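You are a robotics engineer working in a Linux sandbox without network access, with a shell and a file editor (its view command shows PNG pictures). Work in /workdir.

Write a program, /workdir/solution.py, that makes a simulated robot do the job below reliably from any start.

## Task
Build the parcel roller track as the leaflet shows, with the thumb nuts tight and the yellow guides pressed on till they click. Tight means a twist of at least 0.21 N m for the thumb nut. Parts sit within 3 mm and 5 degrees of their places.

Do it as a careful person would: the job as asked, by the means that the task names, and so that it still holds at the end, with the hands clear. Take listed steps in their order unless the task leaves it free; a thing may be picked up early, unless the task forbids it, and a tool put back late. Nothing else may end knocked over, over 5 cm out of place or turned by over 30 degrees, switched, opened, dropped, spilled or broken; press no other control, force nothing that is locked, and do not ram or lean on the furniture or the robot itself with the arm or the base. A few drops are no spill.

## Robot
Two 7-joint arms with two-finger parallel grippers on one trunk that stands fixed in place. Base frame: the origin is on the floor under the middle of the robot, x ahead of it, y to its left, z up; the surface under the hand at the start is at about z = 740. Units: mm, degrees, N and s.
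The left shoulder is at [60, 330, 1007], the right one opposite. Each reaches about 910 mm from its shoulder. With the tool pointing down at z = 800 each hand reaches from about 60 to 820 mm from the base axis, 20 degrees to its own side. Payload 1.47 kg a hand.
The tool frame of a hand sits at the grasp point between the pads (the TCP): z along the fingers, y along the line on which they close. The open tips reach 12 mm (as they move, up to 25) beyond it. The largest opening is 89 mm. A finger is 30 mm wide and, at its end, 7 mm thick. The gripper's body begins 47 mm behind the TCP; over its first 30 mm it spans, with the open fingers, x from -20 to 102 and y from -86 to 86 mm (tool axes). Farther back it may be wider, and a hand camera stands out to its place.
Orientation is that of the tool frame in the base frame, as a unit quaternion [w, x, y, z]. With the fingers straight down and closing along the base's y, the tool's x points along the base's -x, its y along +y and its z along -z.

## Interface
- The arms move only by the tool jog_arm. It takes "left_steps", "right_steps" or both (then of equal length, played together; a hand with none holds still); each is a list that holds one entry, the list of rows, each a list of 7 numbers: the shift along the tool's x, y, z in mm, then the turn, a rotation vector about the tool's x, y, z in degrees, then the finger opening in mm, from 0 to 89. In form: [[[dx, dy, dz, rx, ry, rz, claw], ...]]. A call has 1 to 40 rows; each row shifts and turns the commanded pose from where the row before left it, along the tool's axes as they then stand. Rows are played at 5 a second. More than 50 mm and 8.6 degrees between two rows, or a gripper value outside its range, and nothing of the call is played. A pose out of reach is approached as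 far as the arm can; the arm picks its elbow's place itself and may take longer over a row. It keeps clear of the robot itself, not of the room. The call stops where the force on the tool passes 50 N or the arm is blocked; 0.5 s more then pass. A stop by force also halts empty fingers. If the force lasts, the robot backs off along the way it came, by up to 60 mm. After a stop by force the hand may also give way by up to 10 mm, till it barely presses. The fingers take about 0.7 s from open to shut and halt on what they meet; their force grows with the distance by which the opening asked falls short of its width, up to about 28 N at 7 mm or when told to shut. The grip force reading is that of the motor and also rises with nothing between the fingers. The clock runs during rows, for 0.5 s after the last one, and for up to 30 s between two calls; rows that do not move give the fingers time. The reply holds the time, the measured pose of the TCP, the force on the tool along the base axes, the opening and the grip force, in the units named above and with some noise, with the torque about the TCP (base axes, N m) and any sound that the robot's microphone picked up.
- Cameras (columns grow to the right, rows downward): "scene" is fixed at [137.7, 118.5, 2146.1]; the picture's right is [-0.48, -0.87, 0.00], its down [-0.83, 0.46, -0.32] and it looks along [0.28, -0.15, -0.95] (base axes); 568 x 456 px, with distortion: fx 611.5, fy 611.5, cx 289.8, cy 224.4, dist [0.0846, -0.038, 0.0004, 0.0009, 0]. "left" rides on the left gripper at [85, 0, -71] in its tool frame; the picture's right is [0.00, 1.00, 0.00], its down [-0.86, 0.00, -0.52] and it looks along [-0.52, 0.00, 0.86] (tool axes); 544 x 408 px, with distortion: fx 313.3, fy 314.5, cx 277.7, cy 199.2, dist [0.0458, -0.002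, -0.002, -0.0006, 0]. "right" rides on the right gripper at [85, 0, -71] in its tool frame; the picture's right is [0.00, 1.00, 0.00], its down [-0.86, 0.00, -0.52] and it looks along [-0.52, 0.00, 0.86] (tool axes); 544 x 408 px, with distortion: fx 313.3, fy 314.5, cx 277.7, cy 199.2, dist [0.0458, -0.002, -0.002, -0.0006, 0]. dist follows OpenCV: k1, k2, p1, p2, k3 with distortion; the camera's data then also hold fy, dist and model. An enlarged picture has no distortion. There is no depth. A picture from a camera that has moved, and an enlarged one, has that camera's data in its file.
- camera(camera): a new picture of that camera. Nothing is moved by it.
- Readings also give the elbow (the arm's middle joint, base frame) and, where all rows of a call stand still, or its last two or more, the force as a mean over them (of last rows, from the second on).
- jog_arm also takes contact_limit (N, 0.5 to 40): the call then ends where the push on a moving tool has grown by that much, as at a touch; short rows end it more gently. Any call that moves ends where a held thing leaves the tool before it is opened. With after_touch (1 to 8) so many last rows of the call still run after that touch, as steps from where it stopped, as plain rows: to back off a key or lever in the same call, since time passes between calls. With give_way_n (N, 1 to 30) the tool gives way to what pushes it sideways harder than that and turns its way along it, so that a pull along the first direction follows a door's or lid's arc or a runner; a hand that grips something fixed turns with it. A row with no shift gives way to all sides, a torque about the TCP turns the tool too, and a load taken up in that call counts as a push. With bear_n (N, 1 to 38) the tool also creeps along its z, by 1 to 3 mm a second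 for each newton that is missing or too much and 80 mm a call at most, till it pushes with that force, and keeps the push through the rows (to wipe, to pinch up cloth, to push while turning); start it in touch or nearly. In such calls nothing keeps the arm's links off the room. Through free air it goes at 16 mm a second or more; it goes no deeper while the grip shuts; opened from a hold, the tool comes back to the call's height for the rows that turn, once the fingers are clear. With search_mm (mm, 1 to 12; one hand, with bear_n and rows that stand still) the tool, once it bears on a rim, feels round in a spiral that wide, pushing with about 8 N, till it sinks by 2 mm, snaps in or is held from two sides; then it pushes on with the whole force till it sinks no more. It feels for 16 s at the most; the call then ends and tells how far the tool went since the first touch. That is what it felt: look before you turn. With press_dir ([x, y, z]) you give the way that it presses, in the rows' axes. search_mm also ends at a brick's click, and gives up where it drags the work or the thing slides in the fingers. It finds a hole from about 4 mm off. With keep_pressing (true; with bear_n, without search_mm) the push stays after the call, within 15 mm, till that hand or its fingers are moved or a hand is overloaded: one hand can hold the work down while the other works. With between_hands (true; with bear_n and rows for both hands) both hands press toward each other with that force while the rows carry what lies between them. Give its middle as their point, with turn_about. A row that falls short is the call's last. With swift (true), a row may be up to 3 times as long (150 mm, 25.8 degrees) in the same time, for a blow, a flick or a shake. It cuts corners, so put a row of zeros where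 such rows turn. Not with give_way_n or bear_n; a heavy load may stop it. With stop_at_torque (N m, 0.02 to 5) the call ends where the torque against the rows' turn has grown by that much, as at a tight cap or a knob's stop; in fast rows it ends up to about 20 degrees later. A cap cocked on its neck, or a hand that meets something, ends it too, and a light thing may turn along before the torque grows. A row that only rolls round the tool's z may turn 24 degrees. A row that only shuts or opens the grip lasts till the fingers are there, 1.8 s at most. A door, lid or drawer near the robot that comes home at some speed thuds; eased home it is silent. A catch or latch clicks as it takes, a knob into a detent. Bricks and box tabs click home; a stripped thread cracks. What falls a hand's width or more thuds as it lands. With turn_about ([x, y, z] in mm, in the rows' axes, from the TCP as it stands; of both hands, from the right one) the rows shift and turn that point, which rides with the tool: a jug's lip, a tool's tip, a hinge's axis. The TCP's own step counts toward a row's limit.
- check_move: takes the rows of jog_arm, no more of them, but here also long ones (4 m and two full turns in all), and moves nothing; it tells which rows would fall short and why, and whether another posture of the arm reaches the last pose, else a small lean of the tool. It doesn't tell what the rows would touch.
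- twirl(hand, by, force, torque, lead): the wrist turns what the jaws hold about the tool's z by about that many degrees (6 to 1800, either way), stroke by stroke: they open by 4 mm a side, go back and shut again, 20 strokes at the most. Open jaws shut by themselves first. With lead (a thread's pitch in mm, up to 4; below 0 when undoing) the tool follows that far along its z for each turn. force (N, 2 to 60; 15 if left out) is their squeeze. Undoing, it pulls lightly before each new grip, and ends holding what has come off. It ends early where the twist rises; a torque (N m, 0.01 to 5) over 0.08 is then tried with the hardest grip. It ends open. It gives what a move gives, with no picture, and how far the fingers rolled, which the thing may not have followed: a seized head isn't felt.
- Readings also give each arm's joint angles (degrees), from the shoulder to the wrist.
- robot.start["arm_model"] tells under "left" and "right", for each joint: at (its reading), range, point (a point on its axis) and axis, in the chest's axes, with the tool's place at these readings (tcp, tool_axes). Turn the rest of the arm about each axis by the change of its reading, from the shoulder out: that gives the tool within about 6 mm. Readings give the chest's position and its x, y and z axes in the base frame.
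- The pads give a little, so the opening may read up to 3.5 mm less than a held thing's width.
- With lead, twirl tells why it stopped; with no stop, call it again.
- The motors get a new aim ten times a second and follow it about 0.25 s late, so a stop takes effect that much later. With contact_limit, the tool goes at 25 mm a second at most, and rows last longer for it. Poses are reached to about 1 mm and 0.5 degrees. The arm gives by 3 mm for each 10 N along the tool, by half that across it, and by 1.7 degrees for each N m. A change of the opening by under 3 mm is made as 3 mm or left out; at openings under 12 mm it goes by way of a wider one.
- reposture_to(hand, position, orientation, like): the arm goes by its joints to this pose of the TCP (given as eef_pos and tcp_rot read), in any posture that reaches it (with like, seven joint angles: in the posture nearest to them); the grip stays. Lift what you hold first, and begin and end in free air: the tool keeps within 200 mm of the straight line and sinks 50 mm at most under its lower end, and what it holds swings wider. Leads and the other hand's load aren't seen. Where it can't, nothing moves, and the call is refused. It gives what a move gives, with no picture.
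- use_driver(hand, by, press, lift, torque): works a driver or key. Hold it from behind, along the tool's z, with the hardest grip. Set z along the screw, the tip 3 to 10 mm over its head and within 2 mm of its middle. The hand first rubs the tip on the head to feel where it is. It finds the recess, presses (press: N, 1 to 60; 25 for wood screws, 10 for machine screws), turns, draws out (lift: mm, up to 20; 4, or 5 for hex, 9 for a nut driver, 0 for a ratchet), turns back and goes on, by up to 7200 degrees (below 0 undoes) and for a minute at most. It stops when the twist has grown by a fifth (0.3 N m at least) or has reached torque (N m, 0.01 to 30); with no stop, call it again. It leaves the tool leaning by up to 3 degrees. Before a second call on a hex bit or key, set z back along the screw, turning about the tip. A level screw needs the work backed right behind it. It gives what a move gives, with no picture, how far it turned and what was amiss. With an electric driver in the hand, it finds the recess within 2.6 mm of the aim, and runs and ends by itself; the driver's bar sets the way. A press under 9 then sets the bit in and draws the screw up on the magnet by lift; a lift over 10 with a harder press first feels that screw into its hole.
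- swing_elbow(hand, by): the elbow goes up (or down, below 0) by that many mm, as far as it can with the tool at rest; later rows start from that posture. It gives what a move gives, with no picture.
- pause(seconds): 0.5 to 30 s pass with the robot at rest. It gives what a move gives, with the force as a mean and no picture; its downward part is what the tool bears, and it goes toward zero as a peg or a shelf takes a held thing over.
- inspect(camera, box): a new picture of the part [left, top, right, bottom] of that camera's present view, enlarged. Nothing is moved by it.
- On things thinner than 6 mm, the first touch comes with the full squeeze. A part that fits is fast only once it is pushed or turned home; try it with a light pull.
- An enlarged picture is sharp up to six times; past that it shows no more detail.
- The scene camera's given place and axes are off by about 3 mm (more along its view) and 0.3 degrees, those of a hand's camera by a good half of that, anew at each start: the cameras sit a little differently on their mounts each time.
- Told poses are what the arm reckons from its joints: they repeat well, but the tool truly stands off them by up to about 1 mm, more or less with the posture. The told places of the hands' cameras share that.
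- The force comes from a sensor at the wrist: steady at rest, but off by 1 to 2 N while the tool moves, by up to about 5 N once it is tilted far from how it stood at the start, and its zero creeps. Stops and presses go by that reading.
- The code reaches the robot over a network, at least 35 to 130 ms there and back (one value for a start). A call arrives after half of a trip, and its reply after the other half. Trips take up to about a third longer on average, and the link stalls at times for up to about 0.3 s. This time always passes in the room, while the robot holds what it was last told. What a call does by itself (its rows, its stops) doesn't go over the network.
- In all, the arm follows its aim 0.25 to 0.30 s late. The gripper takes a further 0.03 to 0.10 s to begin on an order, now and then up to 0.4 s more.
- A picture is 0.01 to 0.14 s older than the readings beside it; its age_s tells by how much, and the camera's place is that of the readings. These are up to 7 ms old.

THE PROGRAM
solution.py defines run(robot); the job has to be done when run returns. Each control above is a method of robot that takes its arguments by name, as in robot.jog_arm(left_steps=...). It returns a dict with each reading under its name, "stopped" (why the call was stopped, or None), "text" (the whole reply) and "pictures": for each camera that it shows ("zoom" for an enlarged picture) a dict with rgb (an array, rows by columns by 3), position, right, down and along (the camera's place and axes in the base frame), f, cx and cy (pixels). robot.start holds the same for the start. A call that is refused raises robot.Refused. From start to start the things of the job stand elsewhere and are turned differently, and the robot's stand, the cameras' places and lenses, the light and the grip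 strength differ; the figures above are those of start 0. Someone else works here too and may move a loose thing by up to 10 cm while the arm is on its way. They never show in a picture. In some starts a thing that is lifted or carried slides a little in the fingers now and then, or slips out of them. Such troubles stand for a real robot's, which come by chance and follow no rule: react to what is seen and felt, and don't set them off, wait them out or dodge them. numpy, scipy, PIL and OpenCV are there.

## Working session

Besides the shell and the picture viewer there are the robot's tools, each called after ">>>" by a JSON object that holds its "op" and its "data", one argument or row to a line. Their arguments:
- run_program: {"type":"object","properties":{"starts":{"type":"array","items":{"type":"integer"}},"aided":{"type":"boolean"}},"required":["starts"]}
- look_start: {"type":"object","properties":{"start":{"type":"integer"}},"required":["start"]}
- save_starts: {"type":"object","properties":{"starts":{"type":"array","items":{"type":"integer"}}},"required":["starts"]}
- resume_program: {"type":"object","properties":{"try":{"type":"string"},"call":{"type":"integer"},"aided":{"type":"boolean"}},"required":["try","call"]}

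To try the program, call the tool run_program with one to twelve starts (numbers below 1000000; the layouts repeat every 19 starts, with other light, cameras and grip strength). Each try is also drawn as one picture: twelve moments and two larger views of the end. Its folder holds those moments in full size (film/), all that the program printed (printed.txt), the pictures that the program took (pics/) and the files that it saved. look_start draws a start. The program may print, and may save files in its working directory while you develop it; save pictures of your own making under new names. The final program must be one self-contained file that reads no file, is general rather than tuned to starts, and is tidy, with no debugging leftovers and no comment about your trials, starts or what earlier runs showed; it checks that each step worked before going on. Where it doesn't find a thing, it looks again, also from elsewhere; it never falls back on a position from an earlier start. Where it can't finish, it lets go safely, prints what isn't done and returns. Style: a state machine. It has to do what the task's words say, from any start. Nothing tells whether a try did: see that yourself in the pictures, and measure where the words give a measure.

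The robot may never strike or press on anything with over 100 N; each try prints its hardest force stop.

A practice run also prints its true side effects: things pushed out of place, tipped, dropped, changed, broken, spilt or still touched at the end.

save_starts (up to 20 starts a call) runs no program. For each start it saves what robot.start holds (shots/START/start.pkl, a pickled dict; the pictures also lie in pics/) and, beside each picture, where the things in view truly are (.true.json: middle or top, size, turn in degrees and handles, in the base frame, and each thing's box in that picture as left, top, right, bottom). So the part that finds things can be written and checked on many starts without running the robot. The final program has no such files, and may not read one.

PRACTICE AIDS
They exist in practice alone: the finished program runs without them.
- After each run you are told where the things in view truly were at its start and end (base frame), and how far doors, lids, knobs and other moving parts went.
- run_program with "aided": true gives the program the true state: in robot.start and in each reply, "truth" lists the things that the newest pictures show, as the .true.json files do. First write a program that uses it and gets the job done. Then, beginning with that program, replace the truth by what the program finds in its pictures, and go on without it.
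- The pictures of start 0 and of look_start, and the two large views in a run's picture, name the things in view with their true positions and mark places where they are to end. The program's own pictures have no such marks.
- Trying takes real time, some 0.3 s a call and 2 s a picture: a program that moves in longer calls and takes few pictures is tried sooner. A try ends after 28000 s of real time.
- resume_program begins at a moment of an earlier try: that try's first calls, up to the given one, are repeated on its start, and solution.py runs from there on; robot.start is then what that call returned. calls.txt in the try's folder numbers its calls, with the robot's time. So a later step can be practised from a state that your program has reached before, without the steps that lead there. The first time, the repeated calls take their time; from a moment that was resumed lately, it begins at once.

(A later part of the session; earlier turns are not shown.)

```bash
cd /workdir; cat dev/src/20_vision.py dev/src/25_table.py
```

```text
# --------------------------------------------------------------------------------------------
# Vision: fitting models to pictures
# --------------------------------------------------------------------------------------------

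SEEN, PLAINLY_SEEN, WELL_SEEN = 0.27, 0.37, 0.45     # degrees to which a model matches a picture


def sample(image, uv):
    flat = uv.reshape(len(uv), -1, 2).astype(np.float32)
    values = cv2.remap(image, flat, None, cv2.INTER_LINEAR, borderMode=cv2.BORDER_REPLICATE)
    return values.reshape(uv.shape[:-1] + image.shape[2:])


def edge_field(rgb):
    """Per pixel the doubled direction of the colour gradient; its length nears 1 at an edge."""
    level = cv2.blur(rgb.mean(axis=2), (5, 5))[..., None] + 15.0
    gx, gy = (cv2.Sobel(rgb, cv2.CV_32F, *order) / (8 * level) for order in ((1, 0), (0, 1)))
    xx, yy, xy = (gx * gx).sum(axis=2), (gy * gy).sum(axis=2), (gx * gy).sum(axis=2)
    total = xx + yy + 6 * np.median(xx + yy) + 0.03 ** 2
    return np.dstack([(xx - yy) / total, 2 * xy / total]).astype(np.float32)


def paint_field(rgb):
    """Per pixel how well it matches each paint, from 0 to 1."""
    red, green, blue = np.moveaxis(np.log(rgb + 3.0), 2, 0)
    warm, cool = red - green + 0.1, blue - green
    tinge = np.maximum(np.abs(warm), np.abs(cool))
    light = rgb.max(axis=2)
    mat = light[(tinge < 0.1) & (light > 55)]
    light = light / (np.percentile(mat, 40) if mat.size > 500 else 100.0)
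    grey = ramp(tinge, 0.36, 0.22)
    paints = {METAL: grey * ramp(light, 0.25, 0.45),
              BLACK: ramp(light, 0.72, 0.52) * ramp(tinge, 0.6, 0.35) * ramp(cool - warm, 0.5, 0.3),
              YELLOW: ramp(cool + warm, -0.35, -0.6) * ramp(cool, -0.4, -0.6) * ramp(warm, 0.75, 0.55),
              RED: ramp(warm, 0.55, 0.85) * ramp(cool, -0.75, -0.45),
              BLUE: ramp(cool - warm, 0.2, 0.4),
              WHITE: grey * ramp(light, 0.8, 1.1),
              SHADE: ramp(light, 1.3, 0.8)}
    return np.dstack([paints[paint] for paint in sorted(paints)]).astype(np.float32)


@dataclass
class Outline:
    """The edges of a shape that one view shows."""
    view: "View"
    points: np.ndarray      # in the shape's frame
    normals: np.ndarray     # in the picture, pointing away from the shape
    weights: np.ndarray
    paints: np.ndarray
    rim: np.ndarray         # on the silhouette, as opposed to a crease

    def pixels(self, pose):
        return self.view.pixel(place(pose, self.points))

    def slopes(self, pose):
        """How the pixels move with each of the pose's six freedoms."""
        here = self.pixels(pose)
        return np.stack([(self.pixels(pose @ twist(step)) - here) / 0.05
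                         for step in 0.05 * np.eye(6)], axis=-1)

    def paint_match(self, uv):
        """Whether the paint lies inside the edge and, at a rim, not outside. uv is (n, k, 2)."""
        height, width, count = self.view.paints.shape
        found = []
        for side in (-2.0, 2.0):
            u, v = np.moveaxis(np.rint(uv + side * self.normals[:, None]).astype(int), -1, 0)
            index = (v.clip(0, height - 1) * width + u.clip(0, width - 1)) * count
            found.append(self.view.paints.ravel()[index + self.paints[:, None]])
        plain = self.rim & (self.paints != METAL) & (self.paints != SHADE)
        return (0.1 + 0.9 * found[0]) * (1.0 - 0.6 * plain[:, None] * found[1])

    def response(self, uv):
        """How well the picture shows each edge at the pixels uv, from 0 to 1."""
        edges = sample(self.view.edges, uv)
        nx, ny = self.normals[:, :1], self.normals[:, 1:]
        along_normal = edges[..., 0] * (nx * nx - ny * ny) + edges[..., 1] * 2 * nx * ny
        return along_normal.clip(min=0.0) * self.paint_match(uv)

    def nearest_edges(self, pose, radius):
        """The best edge within radius pixels of each sample: its pixel and its quality."""
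        offsets = np.arange(-radius - 1, radius + 1.01, 0.5)
        line = self.pixels(pose)[:, None] + offsets[:, None] * self.normals[:, None]
        sideways = self.normals[:, None, ::-1] * (1, -1)
        colour = sum(sample(self.view.rgb, line + s * sideways) for s in (-1, 0, 1)) / 3
        slope = np.linalg.norm(colour[:, 2:] - colour[:, :-2], axis=2)
        before, peak, after = slope[:, :-2], slope[:, 1:-1], slope[:, 2:]
        line, offsets = line[:, 2:-2], offsets[2:-2]
        quality = peak / (peak + 0.06 * colour[:, 2:-2].mean(axis=2) + 1.5) * self.response(line)
        quality *= (peak >= before) & (peak > after)
        best = np.arange(len(line)), (quality * np.exp(-(offsets / radius) ** 2)).argmax(axis=1)
        bend = np.minimum(before[best] - 2 * peak[best] + after[best], -1e-6)
        finer = (0.25 * (before[best] - after[best]) / bend).clip(-0.25, 0.25)
        return line[best] + finer[:, None] * self.normals, quality[best]


class View:
    """A picture with its camera. blind marks the pixels that show the robot itself."""

    def __init__(self, picture):
        self.pose = make_pose(picture["position"],
                              np.c_[picture["right"], picture["down"], picture["along"]])
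        self.focus = np.array([picture["f"], picture.get("fy", picture["f"])], float)
        self.centre = np.array([picture["cx"], picture["cy"]], float) - 0.5
        self.dist = picture.get("dist")
        self.rgb = cv2.GaussianBlur(np.asarray(picture["rgb"], np.float32), (0, 0), 0.7)
        self.blind = np.zeros(self.rgb.shape[:2], np.uint8)

    @cached_property
    def edges(self):
        return edge_field(self.rgb)

    @cached_property
    def paints(self):
        return paint_field(self.rgb)

    def pixel(self, points):
        """Where points of the base frame show; those behind the camera land far outside."""
        local = (points - self.pose[:3, 3]) @ self.pose[:3, :3]
        flat = (local[..., :2] / local[..., 2:].clip(min=1.0)).clip(-2.0, 2.0)
        if self.dist is not None:
            k1, k2, p1, p2, k3 = self.dist
            x, y = flat[..., 0], flat[..., 1]
            r2 = x * x + y * y
            gain = 1 + r2 * (k1 + r2 * (k2 + r2 * k3))
            flat = np.stack([x * gain + 2 * p1 * x * y + p2 * (r2 + 2 * x * x),
                             y * gain + p1 * (r2 + 2 * y * y) + 2 * p2 * x * y], axis=-1)
        return self.centre + self.focus * flat

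    def shows(self, uv, margin=4):
        height, width = self.blind.shape
        u, v = np.moveaxis(np.rint(uv).astype(int), -1, 0)
        inside = (u >= margin) & (u < width - margin) & (v >= margin) & (v < height - margin)
        return inside & (self.blind[v.clip(0, height - 1), u.clip(0, width - 1)] == 0)

    def mask(self, bodies):
        """The pixels that convex bodies, given by their corners, cover; with a small margin."""
        covered = np.zeros_like(self.blind)
        for corners in bodies:
            cv2.fillConvexPoly(covered, cv2.convexHull(self.pixel(corners).round().astype(np.int32)), 1)
        return cv2.dilate(covered, np.ones((9, 9)))

    def outline(self, shape, pose, others=()):
        """The visible edges of the shape; others holds the (shape, pose) pairs that may hide it."""
        rows, eye = shape.edges, place(invert(pose), self.pose[:3, 3])
        sight = eye - rows[:, :3]
        sight /= np.linalg.norm(sight, axis=1, keepdims=True)
        first, second = (sight * rows[:, 6:9]).sum(axis=1), (sight * rows[:, 9:12]).sum(axis=1)
        rim = first * second <= 0
        sharp = ((rows[:, 6:9] * rows[:, 9:12]).sum(axis=1) < 0.85) & (rows[:, 12] != BLACK)
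        keep = np.where(sharp, np.maximum(first, second) > 0.35, rim)
        keep &= self.shows(self.pixel(place(pose, rows[:, :3])))
        rows, rim = rows[keep], rim[keep]
        for other, other_pose in [(shape, pose), *others]:
            to_other = invert(other_pose)
            eye, points = place(to_other, self.pose[:3, 3]), place(to_other @ pose, rows[:, :3])
            seen = ~np.any([solid.hides(eye, points) for solid in other.solids], axis=0)
            rows, rim = rows[seen], rim[seen]
        here = self.pixel(place(pose, rows[:, :3]))
        run = self.pixel(place(pose, rows[:, :3] + rows[:, 3:6])) - here
        outward = self.pixel(place(pose, rows[:, :3] + rows[:, 6:9] + rows[:, 9:12])) - here
        length = np.linalg.norm(run, axis=1) + 1e-9
        normals = run[:, ::-1] * (1, -1) / length[:, None]
        normals *= np.where((normals * outward).sum(axis=1) < 0, -1, 1)[:, None]
        weights = np.minimum(length / 4, 1) * np.where(rim, 1, 0.8) * unstacked(here, normals, length, rim)
        keep = weights > 0
        return Outline(self, rows[keep, :3], normals[keep], weights[keep],
                       rows[keep, 12].astype(int), rim[keep])


def unstacked(uv, normals, lengths, rim):
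    """Weights that let edges too close to tell apart count once, as the outermost rim among them."""
    tangents = normals[:, ::-1] * (1, -1)
    outside = uv @ normals.T - (uv * normals).sum(axis=1)
    along = uv @ tangents.T - (uv * tangents).sum(axis=1)
    alike = normals @ normals.T
    twins = (np.abs(outside) < 2.5) & (np.abs(along) <= lengths / 2 + 1e-6) & (np.abs(alike) > 0.9)
    keep = ~(twins & rim & (~rim[:, None] | ((outside < -0.01) & (alike > 0)))).any(axis=1)
    return keep / (twins & keep).sum(axis=1).clip(min=1)


@dataclass
class Fit:
    pose: np.ndarray
    match: float        # the share of the expected edges that the pictures show
    amount: float       # how many edge samples were expected


def outlines_of(views, shape, pose, others):
    near = [(other, at) for other, at in others
            if apart(at, pose) < 100 + (other.size.max() + shape.size.max()) / 2]
    return [o for o in (view.outline(shape, pose, near) for view in views) if len(o.points)]


def judge(views, shape, pose, others=()):
    """How well the views show the shape at this pose. Each of its four sides has to show."""
    shown, amounts = np.zeros(4), np.zeros(4)
    for outline in outlines_of(views, shape, pose, others):
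        here = outline.pixels(pose)
        target, quality = outline.nearest_edges(pose, 1.5)
        seen = np.sqrt(quality) * np.exp(-((target - here) ** 2).sum(axis=1) / 1.5 ** 2)
        lengthwise = (outline.pixels(pose @ shift(x=1)) - here).mean(axis=0)
        angles = np.degrees(np.arctan2(*outline.normals.T[::-1])) - heading_of(lengthwise)
        sides = np.rint(angles / 90).astype(int) % 4
        shown += np.bincount(sides, outline.weights * seen, 4)
        amounts += np.bincount(sides, outline.weights, 4)
    if not amounts.any():
        return Fit(pose, 0.0, 0.0)
    shares = np.log(shown / amounts.clip(min=1e-6) + 0.05)
    return Fit(pose, math.exp(np.average(shares, weights=amounts.clip(max=8))) - 0.05, amounts.sum())


def search(views, shape, pose, spans, others=()):
    """The best pose on grids that reach spans along each of the six freedoms, two at a time."""
    outlines = outlines_of(views, shape, pose, others)
    if not outlines:
        return pose
    slopes, grids, best = np.vstack([outline.slopes(pose) for outline in outlines]), {}, np.zeros(6)
    for axis in np.flatnonzero(spans):
        pixels = spans[axis] * np.percentile(np.linalg.norm(slopes[..., axis], axis=1), 80)
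        grids[axis] = np.linspace(-spans[axis], spans[axis], 2 * int(min(pixels / 1.4, 14)) + 3)
    pairs = [pair for pair in ((1, 5), (0, 1), (2, 4), (0, 2), (0, 5)) if set(pair) <= set(grids)]
    for pair in (pairs or [tuple(grids)]) * 2:
        values = np.array(list(itertools.product(*(grids[axis] for axis in pair))))
        trials = np.tile(best, (len(values), 1))
        trials[:, pair] = values
        turns = Rotation.from_rotvec(trials[:, 3:], degrees=True).as_matrix()
        scores = 0.0
        for outline in outlines:
            points = (turns @ outline.points.T).transpose(2, 0, 1) + trials[:, :3]
            scores += outline.weights @ outline.response(outline.view.pixel(place(pose, points)))
        scores *= 1 - 0.03 * ((values / np.take(spans, pair)) ** 2).sum(axis=1)
        best = trials[scores.argmax()]
    return pose @ twist(best)


def refine(views, shape, pose, spread, others=(), prior=None):
    """Pulls the model's edges onto the pictures'. spread is the doubt in prior's six freedoms."""
    to_prior = invert(pose if prior is None else prior)
    stiffness = np.diag(1.0 / np.square(spread))
    for radius in (3.0, 2.0, 1.5):
        outlines = outlines_of(views, shape, pose, others)
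        targets = [outline.nearest_edges(pose, radius) for outline in outlines]
        for _ in range(3):
            normal, pull = stiffness.copy(), -stiffness @ untwist(to_prior @ pose)
            for outline, (target, quality) in zip(outlines, targets):
                miss = ((target - outline.pixels(pose)) * outline.normals).sum(axis=1)
                slopes = np.einsum("ni,nij->nj", outline.normals, outline.slopes(pose))
                weights = outline.weights * quality / (1 + (miss / (0.35 * radius)) ** 2)
                normal += slopes.T @ (slopes * weights[:, None])
                pull += slopes.T @ (weights * miss)
            pose = pose @ twist(np.linalg.solve(normal, pull))
    return judge(views, shape, pose, others)
# --------------------------------------------------------------------------------------------
# What is known of the table
# --------------------------------------------------------------------------------------------

@dataclass(eq=False)
class Part:
    """A loose part. pose is that of its lie's shape."""
    kind: Kind
    lie: Lie
    pose: np.ndarray


@dataclass(eq=False)
class Slot:
    """A place on the bed. Its poses are in the bed's frame."""
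    kind: Kind
    home: np.ndarray
    found: np.ndarray = None    # where its part was last seen; None while it is empty
    engaged: bool = False       # whether making it fast has begun
    done: bool = False
    tries: int = 0
    doubt: str = ""             # what may be wrong with it


def make_slots():
    """All places in the leaflet's order; within a step the far side and the arrow's head first."""
    sides, across = (STUD_Y, -STUD_Y), turn(z=90)
    return [*(Slot(RAIL, shift(0, y, 17)) for y in sides),
            *(Slot(NUT, shift(x, y, 22.5)) for x in (STUD_X, -STUD_X) for y in sides),
            *(Slot(ROLLER, shift(x, 0, 22) @ across) for x in NOTCH_XS[::-1]),
            *(Slot(GUIDE, shift(0, y, 39.5)) for y in sides),
            Slot(STOP, shift(SOCKET_X, 0, 31) @ across)]


def within(ranges, points):
    return np.all([(low <= points[..., axis]) & (points[..., axis] <= high)
                   for axis, (low, high) in enumerate(ranges)], axis=0)


def overlap(things, points, margin, way=(0, 0, 1)):
    """How far the points have to go along way to clear the (shape, pose) pairs; below 0 they are clear."""
    most = -np.inf
    for shape, pose in things:
        local, up = place(invert(pose), points), way @ pose[:3, :3]
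        reach = margin + 1 + 60 * math.hypot(*up[:2])
        near = local[np.all((local > shape.low - (reach, reach, np.inf))
                            & (local < shape.high + (reach, reach, 200)), axis=1)]
        if len(near):
            most = max(most, *(solid.cover(near, up, margin) for solid in shape.solids))
    return most


class Table:
    """The poses of the room, the bed, the parts laid on it and the loose parts."""

    def __init__(self, bed):
        self.room = self.bed = bed
        self.slots, self.loose, self.chocks, self.failed_grips = make_slots(), [], [], []
        self.track = BED        # the bed with the rails that lie on it

    def slots_of(self, kind):
        return [slot for slot in self.slots if slot.kind is kind]

    def empty_slots(self, kind):
        return [slot for slot in self.slots_of(kind) if slot.found is None]

    def laid(self, *kinds, but=None):
        return [(slot.kind.upright.shape, self.bed @ slot.found) for slot in self.slots
                if slot.found is not None and slot is not but and (slot.kind in kinds or not kinds)]

    def assembly(self, but=None):
        return [(BED, self.bed), *self.laid(but=but)]

    def things(self, but=None):
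        """All that a hand has to stay clear of, but for one slot's or one loose part."""
        rollers = [levelled(part.pose) for part in self.loose if part.kind is ROLLER]
        return [(ROOM, self.room), *self.assembly(but),
                *((CHOCKS, pose) for pose in self.chocks + rollers),
                *((part.lie.shape, part.pose) for part in self.loose if part is not but)]

    def part_for(self, slot):
        """The loose part to take next: one that lies in the way, else so that all trips are short."""
        parts = [part for part in self.loose if part.kind is slot.kind]
        parts = [part for part in parts if self.over_bed(part.pose[:3, 3])] or parts
        slots = self.empty_slots(slot.kind)[:len(parts)]
        trips = [[apart(part.pose, self.bed @ other.home) ** 2 * (1.2 if other is slot else 1)
                  for part in parts] for other in slots]
        return parts[linear_sum_assignment(trips)[1][0]] if parts else None

    def record(self, slot, found):
        slot.found = found
        if slot.kind is RAIL and found is not None:
            slot.found = shift(*found[:2, 3], slot.home[2, 3]) @ turn(z=heading_of(found[:3, 0]))
        if slot.kind is RAIL:
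            rails = [shape.moved(invert(self.bed) @ pose) for shape, pose in self.laid(RAIL)]
            self.track = Shape([solid for shape in (BED, *rails) for solid in shape.solids])

    def seat(self, slot):
        """Where the slot's part belongs in the bed's frame, given how its rails truly lie."""
        rails = [rail for rail in self.slots_of(RAIL)
                 if slot.kind is ROLLER or (slot.kind is GUIDE and rail.home[1, 3] == slot.home[1, 3])]
        offsets = [untwist(rail.found @ invert(rail.home)) for rail in rails]
        return twist(np.mean(offsets, axis=0)) @ slot.home if rails else slot.home

    def misfit(self, slot, found):
        """By how much a part is off its seat: sideways, in height and in angle."""
        if found is None:
            return math.inf, math.inf, math.inf
        off, axis = invert(self.seat(slot)) @ found, 2 if slot.kind is NUT else 0
        return math.hypot(*off[:2, 3]), off[2, 3], angle_between(off[:3, axis], np.eye(3)[axis])

    def bears(self, part):
        """Whether the part is in an empty place, or both its halves lie on something, not over or in it."""
        if any(apart(part.pose, seat) < 6 for seat in self.open_seats(part)):
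            return True
        firm, skin = [(ROOM, self.room), *self.assembly()], part.lie.shape.skin
        props = firm + [(CHOCKS, pose) for pose in self.chocks]
        return all(overlap(firm, half, 0.0) < 5.5 and overlap(props, half, 0.0) > -4
                   for side in (-1, 1) for half in [place(part.pose, skin[side * skin[:, 0] > 0])])

    def open_seats(self, part):
        """The poses that an upright part would have in the empty places for it."""
        return [raised(self.bed @ slot.home, part.kind.proud)
                for slot in self.empty_slots(part.kind) if part.lie is part.kind.upright]

    def over_bed(self, points):
        return within(zip(BED.low[:2], BED.high[:2]), place(invert(self.bed), points))

    def grounded(self, lie, pose):
        """The lie at the pose's place and heading on the table, mat or bed; over a step it slopes."""
        pose = levelled(pose)
        xs = np.linspace(-1, 1, 60) * lie.shape.high[0]
        line = place(pose, np.outer(xs, (1, 0, 0)))
        ground = np.select([self.over_bed(line), within(MAT_RANGES, place(invert(self.room), line))],
                           [BED_Z, MAT_Z], TABLE_Z)
        slopes = (ground[30:] - ground[:30, None]) / (xs[30:] - xs[:30, None])
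        middles = ground[:30, None] - slopes * xs[:30, None]
        pitch = np.clip(math.degrees(math.atan(slopes.flat[middles.argmax()])), -8, 8)
        leaning = turn(*lie.leaning)
        pose[2, 3] = middles.max() - place(leaning, lie.shape.corners)[:, 2].min()
        return pose @ turn(y=-pitch) @ leaning

    def rests(self, part, eye):
        """The part, where the eye sees it: on the ground, on what is built, or in an empty place."""
        seen, shape = part.pose[:3, 3], part.lie.shape
        sight = (eye - seen) / (eye[2] - seen[2])
        rest = part.pose
        for _ in range(3):
            rest = self.grounded(part.lie, rest)
            rest[:3, 3] = seen + (rest[2, 3] - seen[2]) * sight
        found = [rest]
        keel = np.outer(np.linspace(-0.8, 0.8, 41), (shape.high[0], 0, 0)) + (0, 0, shape.low[2])
        rise = overlap(self.assembly(), place(levelled(rest), keel), 0.0, sight)
        if rise > 5:
            found.append(shift(*rise * sight) @ levelled(rest) @ turn(*part.lie.leaning))
        for seat in self.open_seats(part):
            there = seen + (seat[2, 3] - seen[2]) * sight
            if math.dist(there, seat[:3, 3]) < 20:
                found.append(shift(*there) @ turn(z=heading_of(part.pose[:3, 0])))
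        return [replace(part, pose=pose) for pose in found]
```

```bash
cd /workdir; cat dev/src/30_survey.py dev/src/40_arm.py
```

```text
# --------------------------------------------------------------------------------------------
# Vision: finding things anywhere on the table
# --------------------------------------------------------------------------------------------

def stitch(whole, tiles, zoom=2.6):
    """One large view without distortion, from enlarged parts of the picture whole."""
    height, width = (round(zoom * size) for size in whole["rgb"].shape[:2])
    f, cx, cy = zoom * whole["f"], zoom * whole["cx"], zoom * whole["cy"]
    total, weight = np.zeros((height, width, 3), np.float32), np.zeros((height, width), np.float32)
    for tile in tiles:
        scale = f / tile["f"]
        warp = np.array([[scale, 0, cx - 0.5 - scale * (tile["cx"] - 0.5)],
                         [0, scale, cy - 0.5 - scale * (tile["cy"] - 0.5)]])
        inside = np.pad(np.ones(np.subtract(tile["rgb"].shape[:2], 20), np.uint8), 10)
        fade = cv2.warpAffine(cv2.distanceTransform(inside, cv2.DIST_L1, 3), warp, (width, height))
        total += cv2.warpAffine(tile["rgb"], warp, (width, height)) * fade[..., None]
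        weight += fade
    view = View({**tiles[0], "rgb": total / weight.clip(min=1e-3)[..., None],
                 "f": f, "fy": f, "cx": cx, "cy": cy})
    view.blind[weight < 1] = 1
    return view


def bar_candidates(view, paint, bar, centre, ranges, count):
    """Poses where the view, seen from above, looks like a bar of this paint; the best first."""
    length, width, height = bar
    cell = 2.0 if width < 100 else 5.0
    xs, ys = (np.arange(low, high, cell) for low, high in ranges)
    corner = shift(*centre[:2, 3], height) @ turn(z=heading_of(centre[:3, 0])) @ shift(xs[0], ys[0])
    uv = view.pixel(place(corner, np.dstack([*np.meshgrid(xs - xs[0], ys - ys[0]),
                                             np.zeros((len(ys), len(xs)))])))
    seen = view.shows(uv)
    layers = sample(np.ascontiguousarray(view.paints[..., paint]), uv) * seen
    if paint == METAL:
        layers = np.dstack([layers, edge_field(sample(view.rgb, uv)) * seen[..., None]])
    long, wide = round(length / cell), round(width / cell)
    side = math.ceil(math.hypot(len(xs), len(ys)))
    best, best_angle = np.zeros(seen.shape, np.float32), np.zeros(seen.shape)
    for angle in np.arange(0, 180, 180 / round(long * 0.7) if length > width else 180):
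        warp = cv2.getRotationMatrix2D((len(xs) / 2, len(ys) / 2), angle, 1.0)
        warp[:, 2] += (side - len(xs)) / 2, (side - len(ys)) / 2
        turned = cv2.warpAffine(layers, warp, (side, side))
        if paint == METAL:
            double = math.radians(2 * angle)
            across = turned[..., 1] * math.cos(double) + turned[..., 2] * math.sin(double)
            sides = cv2.dilate(cv2.blur(-across, (long, 1)), np.ones((3, 1)))
            ends = cv2.dilate(cv2.blur(across, (1, wide)), np.ones((1, 3)))
            score = cv2.blur(turned[..., 0], (long, wide)) * sum(
                np.roll(edge, way * (size // 2), axis).clip(min=0) / 4
                for edge, size, axis in ((sides, wide, 0), (ends, long, 1)) for way in (-1, 1))
        else:
            inner = cv2.boxFilter(turned, -1, (long, wide), normalize=False)
            outer = cv2.boxFilter(turned, -1, (long + 12, wide + 12), normalize=False)
            score = inner / (long * wide) - 0.5 * (outer - inner) / (12 * (long + wide + 12))
        score = cv2.warpAffine(score, warp, seen.shape[::-1], flags=cv2.WARP_INVERSE_MAP)
        best_angle[score > best] = angle
        best = np.maximum(best, score)
    found = []
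    while len(found) < count and best.max() > 0.2:
        row, column = np.unravel_index(best.argmax(), best.shape)
        found.append(corner @ shift(column * cell, row * cell) @ turn(z=best_angle[row, column]))
        spot = ((float(column), float(row)), (max(long / 2, 12), max(wide, 10)), best_angle[row, column])
        cv2.fillConvexPoly(best, cv2.boxPoints(spot).round().astype(np.int32), 0.0)
    return found


def find_bed(view):
    """The bed's pose in a view of the whole table, or None."""
    fits = []
    for pose in bar_candidates(view, BLUE, (*BED.size[:2], BED_Z), np.eye(4),
                               ((300, 1050), (-600, 600)), 2):
        for way in (0, 180):
            rough = search([view], BED, pose @ turn(z=way), (15, 15, 0, 0, 0, 4))
            fits.append(refine([view], BED, rough, (10, 10, 5, 0.05, 0.05, 3)))
    best = max(fits, key=lambda fit: fit.match, default=None)
    return best.pose if best and best.match > 0.3 else None


LEVEL_SPREAD = (10, 10, 0.05, 0.05, 0.05, 10)
FREE_SPREAD = (10, 10, 4, 0.3, 2, 10)


def best_fit(views, starts, spans, table):
    """The part that fits best within spans (x, y, heading) of one of the starts, and its fit.

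    starts holds (part, slant) pairs; one with a slant may leave its rest, and counts for less.
    """
    others, results, (x, y, swing) = table.assembly(), [], spans
    for part, slant in starts:
        shape = part.lie.shape
        rough = search(views, shape, part.pose, (x, y, 1.5 * slant, 0, slant, swing), others)
        fit = refine(views, shape, rough, FREE_SPREAD if slant else LEVEL_SPREAD, others)
        part = replace(part, pose=fit.pose)
        doubt = 0.05 * (part.lie is not part.kind.upright) + 0.08 * bool(slant) + 0.25 * (not table.bears(part))
        results.append((fit.match - doubt, part, fit))
    return max(results, key=lambda result: result[0])[1:]


def fit_resting(view, kind, guess, table, close_up):
    """The part that rests near the guessed pose in any of its lies, and its fit."""
    starts = [(rest, slant) for lie in kind.lies for way in lie.ways
              for rest in table.rests(Part(kind, lie, levelled(guess) @ turn(z=way)), view.pose[:3, 3])
              for slant in ((0, 12) if close_up else (0,))]
    swing = math.degrees(30 / kind.upright.shape.size[0]) if kind.is_long else 16
    return best_fit([view], starts, (18, 14, swing), table)


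def fit_best(view, kind, guesses, table, close_up):
    """The best result of fit_resting for the guesses, which are tried till one fits well."""
    best = None
    for guess in guesses:
        part, fit = fit_resting(view, kind, guess, table, close_up)
        if best is None or fit.match > best[1].match:
            best = part, fit
        if fit.match > WELL_SEEN:
            break
    return best


def look_alikes(kind, guess):
    """The guess and, for a rail, the poses that its even row of notches can be mistaken for."""
    return [guess @ shift(x) for x in ((0, 38, -38, 76, -76) if kind is RAIL else (0,))]


def fit_closely(views, part, table):
    """A part that is known to a few mm as close views show it."""
    starts = [(rest, 0) for rest in table.rests(part, views[0].pose[:3, 3])] + [(part, 5)]
    return way_up(views, best_fit(views, starts, (5, 5, 2), table)[0])


def way_up(views, part):
    """A guide with the lie that its upper face shows: plain, with its channel or with its seam."""
    if part.kind is not GUIDE:
        return part
    upright, on_side, upside_down = GUIDE.lies
    ys = np.arange(-6.5, 6.6, 0.5)
    face = block(np.arange(-110, 111, 5), ys, part.lie.shape.high[2:]).reshape(-1, len(ys), 3)
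    lines = [sample(view.rgb, uv)[view.shows(uv).all(axis=1), :, :2].sum(axis=2)
             for view in views for uv in [view.pixel(place(part.pose, face))]]
    lines = np.vstack(lines)
    if not len(lines):
        return part
    profile = np.median(lines / lines.max(axis=1, keepdims=True).clip(min=1.0), axis=0)
    if part.lie is on_side:
        seam_on_left = profile[ys > 3].min() < profile[ys < -3].min()
        return replace(part, pose=part.pose @ turn(z=0 if seam_on_left else 180))
    return replace(part, lie=upside_down if np.ptp(profile[np.abs(ys) <= 4]) > 0.1 else upright)


def paint_out_assembly(view, table):
    """Keeps what is laid already from being taken for a loose part."""
    for (shape, pose), paint in itertools.product(table.assembly(), (METAL, BLACK, YELLOW, RED)):
        bodies = [place(pose, solid.corners) for solid in shape.solids if solid.paint == paint]
        view.paints[view.mask(bodies) > 0, paint] = 0.0


def find_parts(view, table, phantoms):
    """The loose parts still to be laid that the view shows.

    What is found is painted out, so that it is not taken for something else. phantoms holds
    parts that a closer look did not bear out.
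    """
    paint_out_assembly(view, table)
    found = []
    for kind in (GUIDE, STOP, RAIL, NUT, ROLLER):
        wanted, rated = len(table.empty_slots(kind)), []
        for guess in bar_candidates(view, kind.paint, kind.bar, table.room, TABLE_RANGES,
                                    2 * wanted + 10) if wanted else ():
            part, fit = fit_best(view, kind, look_alikes(kind, guess), table, False)
            printed = within(LEAFLET_RANGES, place(invert(table.room), part.pose[:3, 3]))
            doubts = printed + sum(p.kind is kind and apart(p.pose, part.pose) < 15 for p in phantoms)
            if fit.amount > 10:
                rated.append((fit.match * 0.5 ** doubts, part))
            if len(surest(rated, WELL_SEEN)) == wanted:
                break
        for part in surest(rated, 0.2)[:wanted]:
            found.append(part)
            view.paints[view.mask([place(part.pose, part.lie.shape.corners)]) > 0] = 0.0
    return found


def surest(rated, least):
    """Of (sureness, part) pairs the parts above least that do not clash, the surest first."""
    chosen = []
    for sureness, part in sorted(rated, key=lambda entry: -entry[0]):
        if sureness > least and not any(clash(part, other) for other in chosen):
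            chosen.append(part)
    return chosen


def clash(a, b):
    """Whether two parts would have to be in the same place."""
    offset = place(invert(b.pose), a.pose[:3, 3])
    return bool(np.all(np.abs(offset[:2]) < 0.75 * b.lie.shape.size[:2]))
# --------------------------------------------------------------------------------------------
# Arms
# --------------------------------------------------------------------------------------------

DOWN = turn(x=180)
WIDE_OPEN = 89.0
ARM_STRETCH, WRIST_OFFSET, WRIST_TO_TCP, ROLL_LIMIT = 640.0, 76.0, 247.0, 150.0
GIVE_DOWN, GIVE_ACROSS = 0.4, 0.15      # mm per N
PARK_JOINTS, WORK_JOINTS = [-30, -10, 0, 130, 0, 60, 0], [0, 0, 0, 120, 0, 60, 0]


class Trouble(Exception):
    """A step did not work; the job has to look at the table again."""


def tool_pose(position, heading, lean=0.0):
    """Fingers down and the camera toward heading; lean tips the fingers toward the camera's side."""
    return shift(*position) @ turn(z=heading) @ DOWN @ turn(y=lean)


class Arm:
    """One arm with its gripper and camera. aim is the pose last commanded."""

    def __init__(self, robot, side):
        self.robot, self.side, self.reading = robot, side, robot.start
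        chest = make_pose(robot.start["chest position"], np.transpose(robot.start["chest axes"]))
        self.shoulder = place(chest, robot.start["arm_model"][side]["point"][0])
        outward = math.copysign(1.0, self.shoulder[1])
        self.park_pose = tool_pose(self.shoulder + (200, 190 * outward, -7), 30 * outward)
        self.aim, self.opening = self.pose, self.width
        self.mount_fix, self.clicks = None, 0
        self.lens = self.view_of(robot.start["pictures"][side])

    @property
    def pose(self):
        w, x, y, z = self.reading[self.side + "_tcp_rot"]
        return make_pose(self.reading[self.side + "_eef_pos"],
                         Rotation.from_quat([x, y, z, w]).as_matrix())

    @property
    def width(self):
        return float(self.reading[self.side + "_width"])

    @property
    def force(self):
        return np.array(self.reading[self.side + "_contact_force"], float)

    @property
    def torque(self):
        return np.array(self.reading[self.side + "_wrist_torque"], float)

    @property
    def parked(self):
        return apart(self.aim, self.park_pose) < 20

    @property
    def twisted(self):
        """Whether the shoulder has swung round toward the end of its range."""
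        return abs(self.reading[self.side + "_joint angles"][0]) > 110

    @property
    def grips(self):
        """Whether the fingers are shut on something."""
        return self.opening == 0 and self.width > 3

    def azimuth(self, point):
        return heading_of(point - self.shoulder)

    def slack(self, tool):
        """By how many mm the pose lies within reach; below 0 it does not."""
        wrist = tool[:3, 3] - WRIST_TO_TCP * tool[:3, 2] - self.shoulder
        x, y, z = wrist @ tool[:3, :3]
        if abs(math.degrees(math.atan2(y, x))) > ROLL_LIMIT:
            return -100.0
        return ARM_STRETCH - math.hypot(z, math.hypot(x, y) - WRIST_OFFSET)

    def strain(self, tool):
        """A cost for working at the pose and just above it; infinite out of reach."""
        slack = min(self.slack(tool), self.slack(raised(tool, 50)) + 4)
        if slack < 5:
            return math.inf
        return max(30 - slack, 0) / 15 + abs(wrap(heading_of(tool[:3, 0]) - self.azimuth(tool[:3, 3]))) / 120

    def path(self, start, end, shares):
        """Poses on the line from start to end; the camera swings round the far side of the wrist."""
        ends = []
        for pose in (start, end):
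            axis = np.cross((0, 0, -1), pose[:3, 2])
            angle = math.degrees(math.atan2(np.linalg.norm(axis), -pose[2, 2]))
            tilt = axis * angle / max(np.linalg.norm(axis), 1e-12)
            outward = self.azimuth(pose[:3, 3])
            heading = outward + wrap(heading_of((turn(*-tilt) @ pose)[:3, 0]) - outward)
            ends.append(np.r_[pose[:3, 3], tilt, heading])
        return [twist(mix[:6]) @ turn(z=mix[6]) @ DOWN
                for mix in (ends[0] + share * (ends[1] - ends[0]) for share in shares)]

    def eased(self, start, end, step):
        """One pose per row, at most step apart, that starts and ends gently."""
        coarse = self.path(start, end, np.linspace(0, 1, 9))
        swing = sum(np.linalg.norm(untwist(invert(a) @ b)[3:]) for a, b in zip(coarse, coarse[1:]))
        needed = max(apart(start, end) / step, swing / 7.8)
        for count in itertools.count(1):
            rank = np.arange(1, count + 1)
            sizes = np.minimum(0.4 * np.minimum(rank, rank[::-1]), 1.0)
            if sizes.sum() >= needed:
                return self.path(start, end, sizes.cumsum() / sizes.sum())

    def rows_to(self, poses, opening=None):
        """The rows that lead through the poses; they become the aim."""
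        self.opening = self.opening if opening is None else float(opening)
        rows = []
        for pose in poses:
            rows.append([*untwist(invert(self.aim) @ pose).round(5).tolist(), self.opening])
            self.aim = pose
        return rows

    def play(self, rows, **options):
        """Plays the rows. Returns whether a touch that was asked for ended them."""
        for first in range(0, len(rows), 40):
            steps = {self.side + "_steps": [rows[first:first + 40]]}
            self.reading = self.robot.jog_arm(**steps, **options)
            self.clicks += bool(re.search("heard.*(snap|click)", self.reading["text"]))
            why = self.reading["stopped"]
            if why and options and "as was asked" in why:
                return True
            if why:
                self.aim = self.pose
                raise Trouble(f"the {self.side} arm stopped: {why}")
        return False

    def move(self, *stations, opening=None, step=45.0):
        """Goes through free air by way of the stations. The fingers move once it has left the first."""
        rows = []
        for station in stations:
            if not np.allclose(station, self.aim):
                rows += self.rows_to([*self.eased(self.aim, station, step), station])
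            self.opening = self.opening if opening is None else float(opening)
        self.play(rows or self.rows_to([self.aim] * 2))
        miss = untwist(invert(self.aim) @ self.pose)
        if np.linalg.norm(miss[:3]) > 6 or np.linalg.norm(miss[3:]) > 3:
            self.aim = self.pose
            raise Trouble(f"the {self.side} arm fell short")
        self.aim = self.aim @ twist(miss * (1.0 if np.linalg.norm(miss[:3]) > 1.8 else 0.2))

    def feel(self, offset, limit, step=3.0):
        """Shifts the tool by offset until something pushes back. Returns whether it did."""
        start, offset = self.aim, np.asarray(offset, float)
        count = math.ceil(np.linalg.norm(offset) / step)
        rows = self.rows_to([shift(*offset * k / count) @ start for k in range(1, count + 1)])
        touched = self.play(rows, contact_limit=limit)
        if touched:
            gone = (self.pose[:3, 3] - start[:3, 3]) @ offset / (offset @ offset)
            self.aim = shift(*offset * gone) @ start
        return touched

    def press(self, force):
        """From a touch, pushes down up to this force or till it clicks, and eases off again."""
        idle, clicks = self.force, self.clicks
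        for _ in range(25):
            push = self.force - idle
            if self.clicks > clicks or push[2] >= force:
                break
            down = np.clip(GIVE_DOWN * (force - push[2]), 1.5, 4.0)
            self.play(self.rows_to([shift(*GIVE_ACROSS * push[:2], -down) @ self.aim] * 3))
        self.play(self.rows_to([*self.eased(self.aim, self.pose, 20), self.pose]))

    def set_fingers(self, opening):
        self.play(self.rows_to([self.aim] * 2, opening))

    def reposture(self, pose, like):
        x, y, z, w = Rotation.from_matrix(pose[:3, :3]).as_quat().tolist()
        self.reading = self.robot.reposture_to(hand=self.side, position=pose[:3, 3].tolist(),
                                               orientation=[w, x, y, z], like=like)
        self.aim = pose if apart(pose, self.pose) < 3 else self.pose

    def gate(self, azimuth):
        """A high pose well out from the shoulder, by which the arm leaves and enters its park.

        It goes between the two by its joints; a straight line so near the shoulder would twist it.
        """
        return tool_pose(place(shift(*self.shoulder[:2], 960) @ turn(z=azimuth), (480, 0, 0)), azimuth)

    def park(self):
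        if not self.parked:
            self.reposture(self.park_pose, PARK_JOINTS)

    def unpark(self, azimuth):
        if self.parked:
            self.reposture(self.gate(azimuth), WORK_JOINTS)

    def view_of(self, picture):
        """The picture as a view, with the camera's mount corrected and the fingers masked."""
        view = View(picture)
        if self.mount_fix is not None:
            view.pose = view.pose @ self.mount_fix
        view.blind = view.mask([place(self.pose, corners) for corners in finger_blocks(self.width)])
        return view

    def look(self):
        picture = self.robot.camera(camera=self.side)["pictures"][self.side]
        if self.mount_fix is None and self.width > WIDE_OPEN - 1:
            self.calibrate(View(picture))
        return self.view_of(picture)

    def calibrate(self, view):
        """Finds how the camera truly sits from where it sees the wide open fingers."""
        nominal = self.pose @ CAMERA_TILT
        rough = search([view], OPEN_FINGER_TIPS, nominal, (6, 6, 6, 0, 0, 0))
        fit = refine([view], OPEN_FINGER_TIPS, rough, (4, 4, 4, 0.05, 0.05, 0.2), prior=nominal)
        if fit.match > 0.55:
            self.mount_fix = invert(view.pose) @ nominal @ invert(fit.pose) @ view.pose

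    def viewpoint(self, corners, heading):
        """The best tool pose from which the camera sees all the corners, or None."""
        centre, found = corners.mean(axis=0), []
        outward = self.azimuth(centre)
        for way, lean, distance in itertools.product(
                (outward, *(heading + 45 * k for k in range(-4, 4))),
                (0, 15, 30, 45), (170, 210, 250, 300, 360)):
            tool = tool_pose((0, 0, 0), way, lean)
            camera = tool @ CAMERA_IN_TOOL
            ray = camera[:3, :3] @ (0, -0.1, 1)
            tool[:3, 3] = centre - distance * ray - camera[:3, 3]
            self.lens.pose = tool @ CAMERA_IN_TOOL
            if (tool[2, 3] > 850 and self.slack(tool) > 3
                    and self.lens.shows(self.lens.pixel(corners), 14).all()):
                cost = distance / 100 + abs(wrap(way - heading)) / 45 + abs(lean - 10) / 25
                found.append((cost, tool))
        return min(found, key=lambda entry: entry[0])[1] if found else None


def scene_view(robot):
    """The scene camera's whole picture, put together from enlarged parts."""
    whole = robot.camera(camera="scene")["pictures"]["scene"]
    height, width = whole["rgb"].shape[:2]
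    boxes = [[round(left * width), round(top * height),
              round((left + 0.375) * width), round((top + 0.375) * height)]
             for left, top in itertools.product((0.0, 0.3125, 0.625), repeat=2)]
    return stitch(whole, [robot.inspect(camera="scene", box=box)["pictures"]["zoom"] for box in boxes])
```

```bash
cd /workdir; cat dev/src/50_plan.py
```

```text
# --------------------------------------------------------------------------------------------
# Planning
# --------------------------------------------------------------------------------------------

LEANS = (0, 10, -10, 20, -20, 30, 45, 60)
RELEASE_GAP = 6.0                       # by which the fingers open to let go
MEETING = shift(450, 0, 950)            # where one hand passes a part to the other
STROKE, THREAD_PITCH = 70.0, 1.25


@dataclass
class Plan:
    """How an arm takes a part, and where the part is to go."""
    arm: Arm
    part: Part
    grip: np.ndarray        # the tool's pose
    goal: np.ndarray        # the part's pose
    cost: float
    opening: float = WIDE_OPEN

    @property
    def held(self):
        return invert(self.grip) @ self.part.pose


def tilt_of(tool):
    return angle_between(tool[:3, 2], (0, 0, -1))


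def grip_pose(lie, pose, spot, flip=0, lean=0):
    """The tool's pose that grips a part at a spot along its x."""
    inset = 5.0
    return (pose @ shift(spot, 0, lie.shape.high[2] - lie.depth + inset) @ turn(z=flip) @ DOWN
            @ turn(y=lean) @ shift(z=inset - tip_reach(lie.width)))


def unrolled(pose):
    """The pose turned about its x until its y is level."""
    return pose @ turn(x=-math.degrees(math.atan2(pose[2, 1], pose[2, 2])))


def shows_end(lie, held):
    """Whether the hand's camera looks down on an end of a part that the hand holds so."""
    ends = place(invert(CAMERA_IN_TOOL) @ held, block(lie.shape.high[0] * np.array((-1, 1)), (0,), lie.shape.high[2:]))
    return any(-0.56 * z < y < 0.3 * z for _, y, z in ends)


def grips(arm, part, table):
    """The ways in which the arm can grip the part, as plans without a goal."""
    lie = part.lie
    for way in range(0, 180, 30) if lie.is_round else (0,):
        turned = replace(part, pose=unrolled(part.pose @ turn(z=way)))
        for spot, flip, lean in itertools.product(lie.spots, (0, 180), LEANS):
            grip = grip_pose(lie, turned.pose, spot, flip, lean)
            failures = sum(apart(grip, failed) < 18 and abs(grip[:3, 1] @ failed[:3, 1]) > 0.95
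                           for failed in table.failed_grips)
            cost = arm.strain(grip) + abs(spot) / 22 + abs(lean) / 15 + 0.5 * arm.parked + 3 * failures
            if lie is GUIDE.upright and not shows_end(lie, invert(grip) @ turned.pose):
                cost += 4
            if cost < math.inf:
                yield Plan(arm, turned, grip, None, cost)


def make_room(plan, things, goal_things=None):
    """Sets the plan's opening and lifts its grip so that the hand is clear. Returns whether it is."""
    lie, lean = plan.part.lie, math.asin(min(1.0, abs(plan.held[2, 0])))
    least = max(0.0, overlap([(lie.shape, plan.part.pose)], place(plan.grip, hand_points(lie.width + 7)), 2.5))
    if goal_things:
        hand = place(plan.goal @ invert(plan.held), hand_points(lie.width + RELEASE_GAP))
        least = max(least, overlap(goal_things, hand, 0.5) / max(goal_rise(plan), 1e-3))
    for gap, spare in ((20, 6), (13, 6), (8, 6), (8, 0)):
        hands = np.vstack([hand_points(lie.width + more) for more in (0, gap, gap + spare)])
        lift = max(least, overlap(things, place(plan.grip, hands), 1.0))
        if lift <= 15 * math.sin(lean) + 2:
            plan.grip, plan.opening = raised(plan.grip, lift), lie.width + gap
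            plan.cost += lift / 4 + (spare == 0)
            return True
    return False


def goal_rise(plan):
    """How much higher the hand stands at the goal for each mm that it grips higher."""
    return float(plan.goal[2, :3] @ plan.part.pose[2, :3])


def cheapest(plans, is_clear, tries=150):
    """The cheapest of the plans that is clear. The test may add to a plan's cost."""
    best = None
    for plan in sorted(plans, key=lambda plan: plan.cost)[:tries]:
        if best and plan.cost >= best.cost:
            break
        if is_clear(plan) and (not best or plan.cost < best.cost):
            best = plan
    return best


def carry_cost(arm, grip, tool):
    if tilt_of(tool) > 50:
        return math.inf
    return arm.strain(tool) + tilt_of(tool) / 30 + angle_between(grip[:3, 0], tool[:3, 0]) / 180


def plan_carry(arms, part, goals, table):
    """The best plan that takes the part to one of the goals, which are (cost, pose) pairs."""
    plans = []
    for plan in (plan for arm in arms for plan in grips(arm, part, table)):
        to_tool = invert(plan.held)
        for cost, goal in goals:
            cost += plan.cost + carry_cost(plan.arm, plan.grip, goal @ to_tool)
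            if cost < math.inf:
                plans.append(replace(plan, goal=goal, cost=cost))
    things = table.things(but=part)
    return cheapest(plans, lambda plan: make_room(plan, things, things))


def slot_goals(table, slot):
    """The poses in which a part may be brought to the slot.

    To gain reach, a long one may come a little rolled about its foot.
    """
    seat = raised(table.bed @ table.seat(slot), slot.kind.proud)
    foot = shift(z=slot.kind.upright.shape.low[2] + 2)
    ways = range(0, 360, 30) if slot.kind is NUT else (0, 180)
    rolls = np.arange(-15, 15.1, 1.5) if slot.kind.is_long else (0,)
    return [(abs(roll) / 4 + roll ** 2 / 20, seat @ turn(z=way) @ foot @ turn(x=roll) @ invert(foot))
            for way in ways for roll in rolls]


def mat_goals(table, part, tipped=False, count=8):
    """Poses on free spots of the mat, near where both arms reach. tipped stands the part's x up."""
    shape, goals = part.lie.shape, []
    reach = shape.size.max() / 2
    half = (reach + 8, 40) if part.kind.is_long else (reach + 25, reach + 25)
    room = block(*(np.linspace(-h, h, round(h / 3)) for h in half), (0.5,))
    foot = room[[0, -1]].clip(-140, 140)
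    height = shape.high[0 if tipped else 2]
    things = table.things(but=part)
    spots = [(apart(spot, MEETING @ shift(z=-200)) / 100 + way / 30, spot) for x, y, way in
             itertools.product(range(-400, 401, 15), range(-190, 100, 20), (0, 90))
             for spot in [table.room @ shift(x, y, MAT_Z - BED_Z) @ turn(z=way)]]
    for cost, spot in sorted(spots, key=lambda entry: entry[0]):
        on_mat = within(MAT_RANGES, place(invert(table.room) @ spot, foot)).all()
        if on_mat and overlap(things, place(spot, room), 0.0) <= 0:
            goals += [(cost, raised(spot, height) @ turn(z=way) @ turn(y=-90 * tipped))
                      for way in ((0, 180) if part.kind.is_long else range(0, 360, 45))]
            count -= 1
        if not count:
            break
    return goals


def plan_set_down(arm, part, held, goals, table):
    """The best of the goals for a part that is in the hand already, or None."""
    plans = [Plan(arm, part, goal @ invert(held), goal, cost + carry_cost(arm, arm.aim, goal @ invert(held)))
             for cost, goal in goals]
    hand, things = hand_points(round(part.lie.width + RELEASE_GAP)), table.things()
    best = cheapest([plan for plan in plans if plan.cost < math.inf],
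                    lambda plan: overlap(things, place(plan.grip, hand), 0.0) < 1.5)
    return best.goal if best else None


def taker_grip(part, pose, spot):
    """The upright pose of a part held at the meeting, and the other hand's grip beside spot."""
    upright = pose @ turn(x=part.lie.roll)
    along = (pose @ shift(spot))[:3, 3] - pose[:3, 3]
    spot = -math.copysign(75, along @ upright[:3, 0])
    return upright, grip_pose(part.kind.upright, upright, spot, 0 if upright[0, 0] > 0 else 180)


def plan_turn_over(arms, part, table):
    """The best plan by which one hand offers a long part so that the other gets it upright."""
    plans = []
    for giver, taker in (arms, arms[::-1]):
        roll = -math.copysign(part.lie.roll / 2, giver.shoulder[1])
        for plan, way in itertools.product(grips(giver, part, table), (0, 180)):
            goal = MEETING @ turn(x=roll) @ turn(z=way)
            offer, spot = goal @ invert(plan.held), invert(plan.held)[0, 3]
            upright, take = taker_grip(part, goal, spot)
            if (abs(spot) > 56 and upright[2, 2] > -0.1 and offer[0, 0] > 0.9
                    and min(giver.slack(offer), taker.slack(take)) > 20):
                plans.append(replace(plan, goal=goal, cost=plan.cost - abs(spot) / 20))
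    things = table.things(but=part)
    return cheapest(plans, lambda plan: make_room(plan, things))


def plan_stroke(arms, point, table, slot):
    """The arm and the tool's pose, in mid stroke, for turning a nut that is gripped at point.

    The fingers close across the rail; where the reach is short the tool leans outward.
    """
    plans = []
    for arm, way, tilt in itertools.product(arms, (0, 180), (0, 4, 8, 12, 16)):
        outward = turn(z=arm.azimuth(point))
        tool = (shift(*point) @ outward @ turn(y=-tilt) @ invert(outward)
                @ turn(z=heading_of(table.bed[:3, 0]) + way) @ DOWN @ shift(z=-21.3))
        strain = max(arm.strain(tool @ turn(z=end * STROKE / 2)) for end in (-1, 1))
        if strain < math.inf:
            plans.append(Plan(arm, None, tool, None, strain + tilt / 4 + arm.parked))
    things = table.things(but=slot)
    return cheapest(plans, lambda plan: overlap(things, place(plan.grip, hand_points(42)), 0.0) <= 0)


def plan_press(arms, point, table, slot):
    """The arm and the tool's pose for pressing on point with the tips of the shut fingers."""
    plans = []
    for arm, lean in itertools.product(arms, (0, 10, 20, 30, 40)):
        tool = tool_pose(point, arm.azimuth(point), lean) @ shift(14 * (lean > 0), 0, -tip_reach(0))
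        if arm.strain(tool) < math.inf:
            plans.append(Plan(arm, None, tool, None, arm.strain(tool) + lean / 10 + arm.parked))
    things = table.things(but=slot)
    return cheapest(plans, lambda plan: overlap(things, place(plan.grip, hand_points(0)), 0.0) <= 0)


def route(arm, target, points, things, margin, level=0.0):
    """Stations up, across and down, as low as lets the tool's points pass over the things."""
    level = max(level, min(arm.aim[2, 3], target[2, 3]))
    count = 3 + round(apart(arm.aim, target) / 12 + angle_between(arm.aim[:3, 0], target[:3, 0]) / 5)
    while True:
        ends = [raised(pose, max(0.0, level - pose[2, 3])) for pose in (arm.aim, target)]
        swept = np.vstack([place(pose, points) for pose in arm.path(*ends, np.linspace(0, 1, count))])
        lift = overlap(things, swept, margin)
        if lift <= 0:
            return [*ends, target]
        level += lift + 1


def peck_offsets(kind):
    """Small offsets from a place at which to feel for it, the nearest first."""
    steps = {tuple(np.multiply(k, np.sign(kind.pecks))) for k in itertools.product(range(-2, 3), repeat=3)}
    nearest = sorted(steps, key=lambda k: (np.square(k) @ (0.8, 0.9, 1), k))[:13]
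    return [shift(x, y) @ turn(z=angle) for x, y, angle in np.multiply(nearest, kind.pecks)]
```

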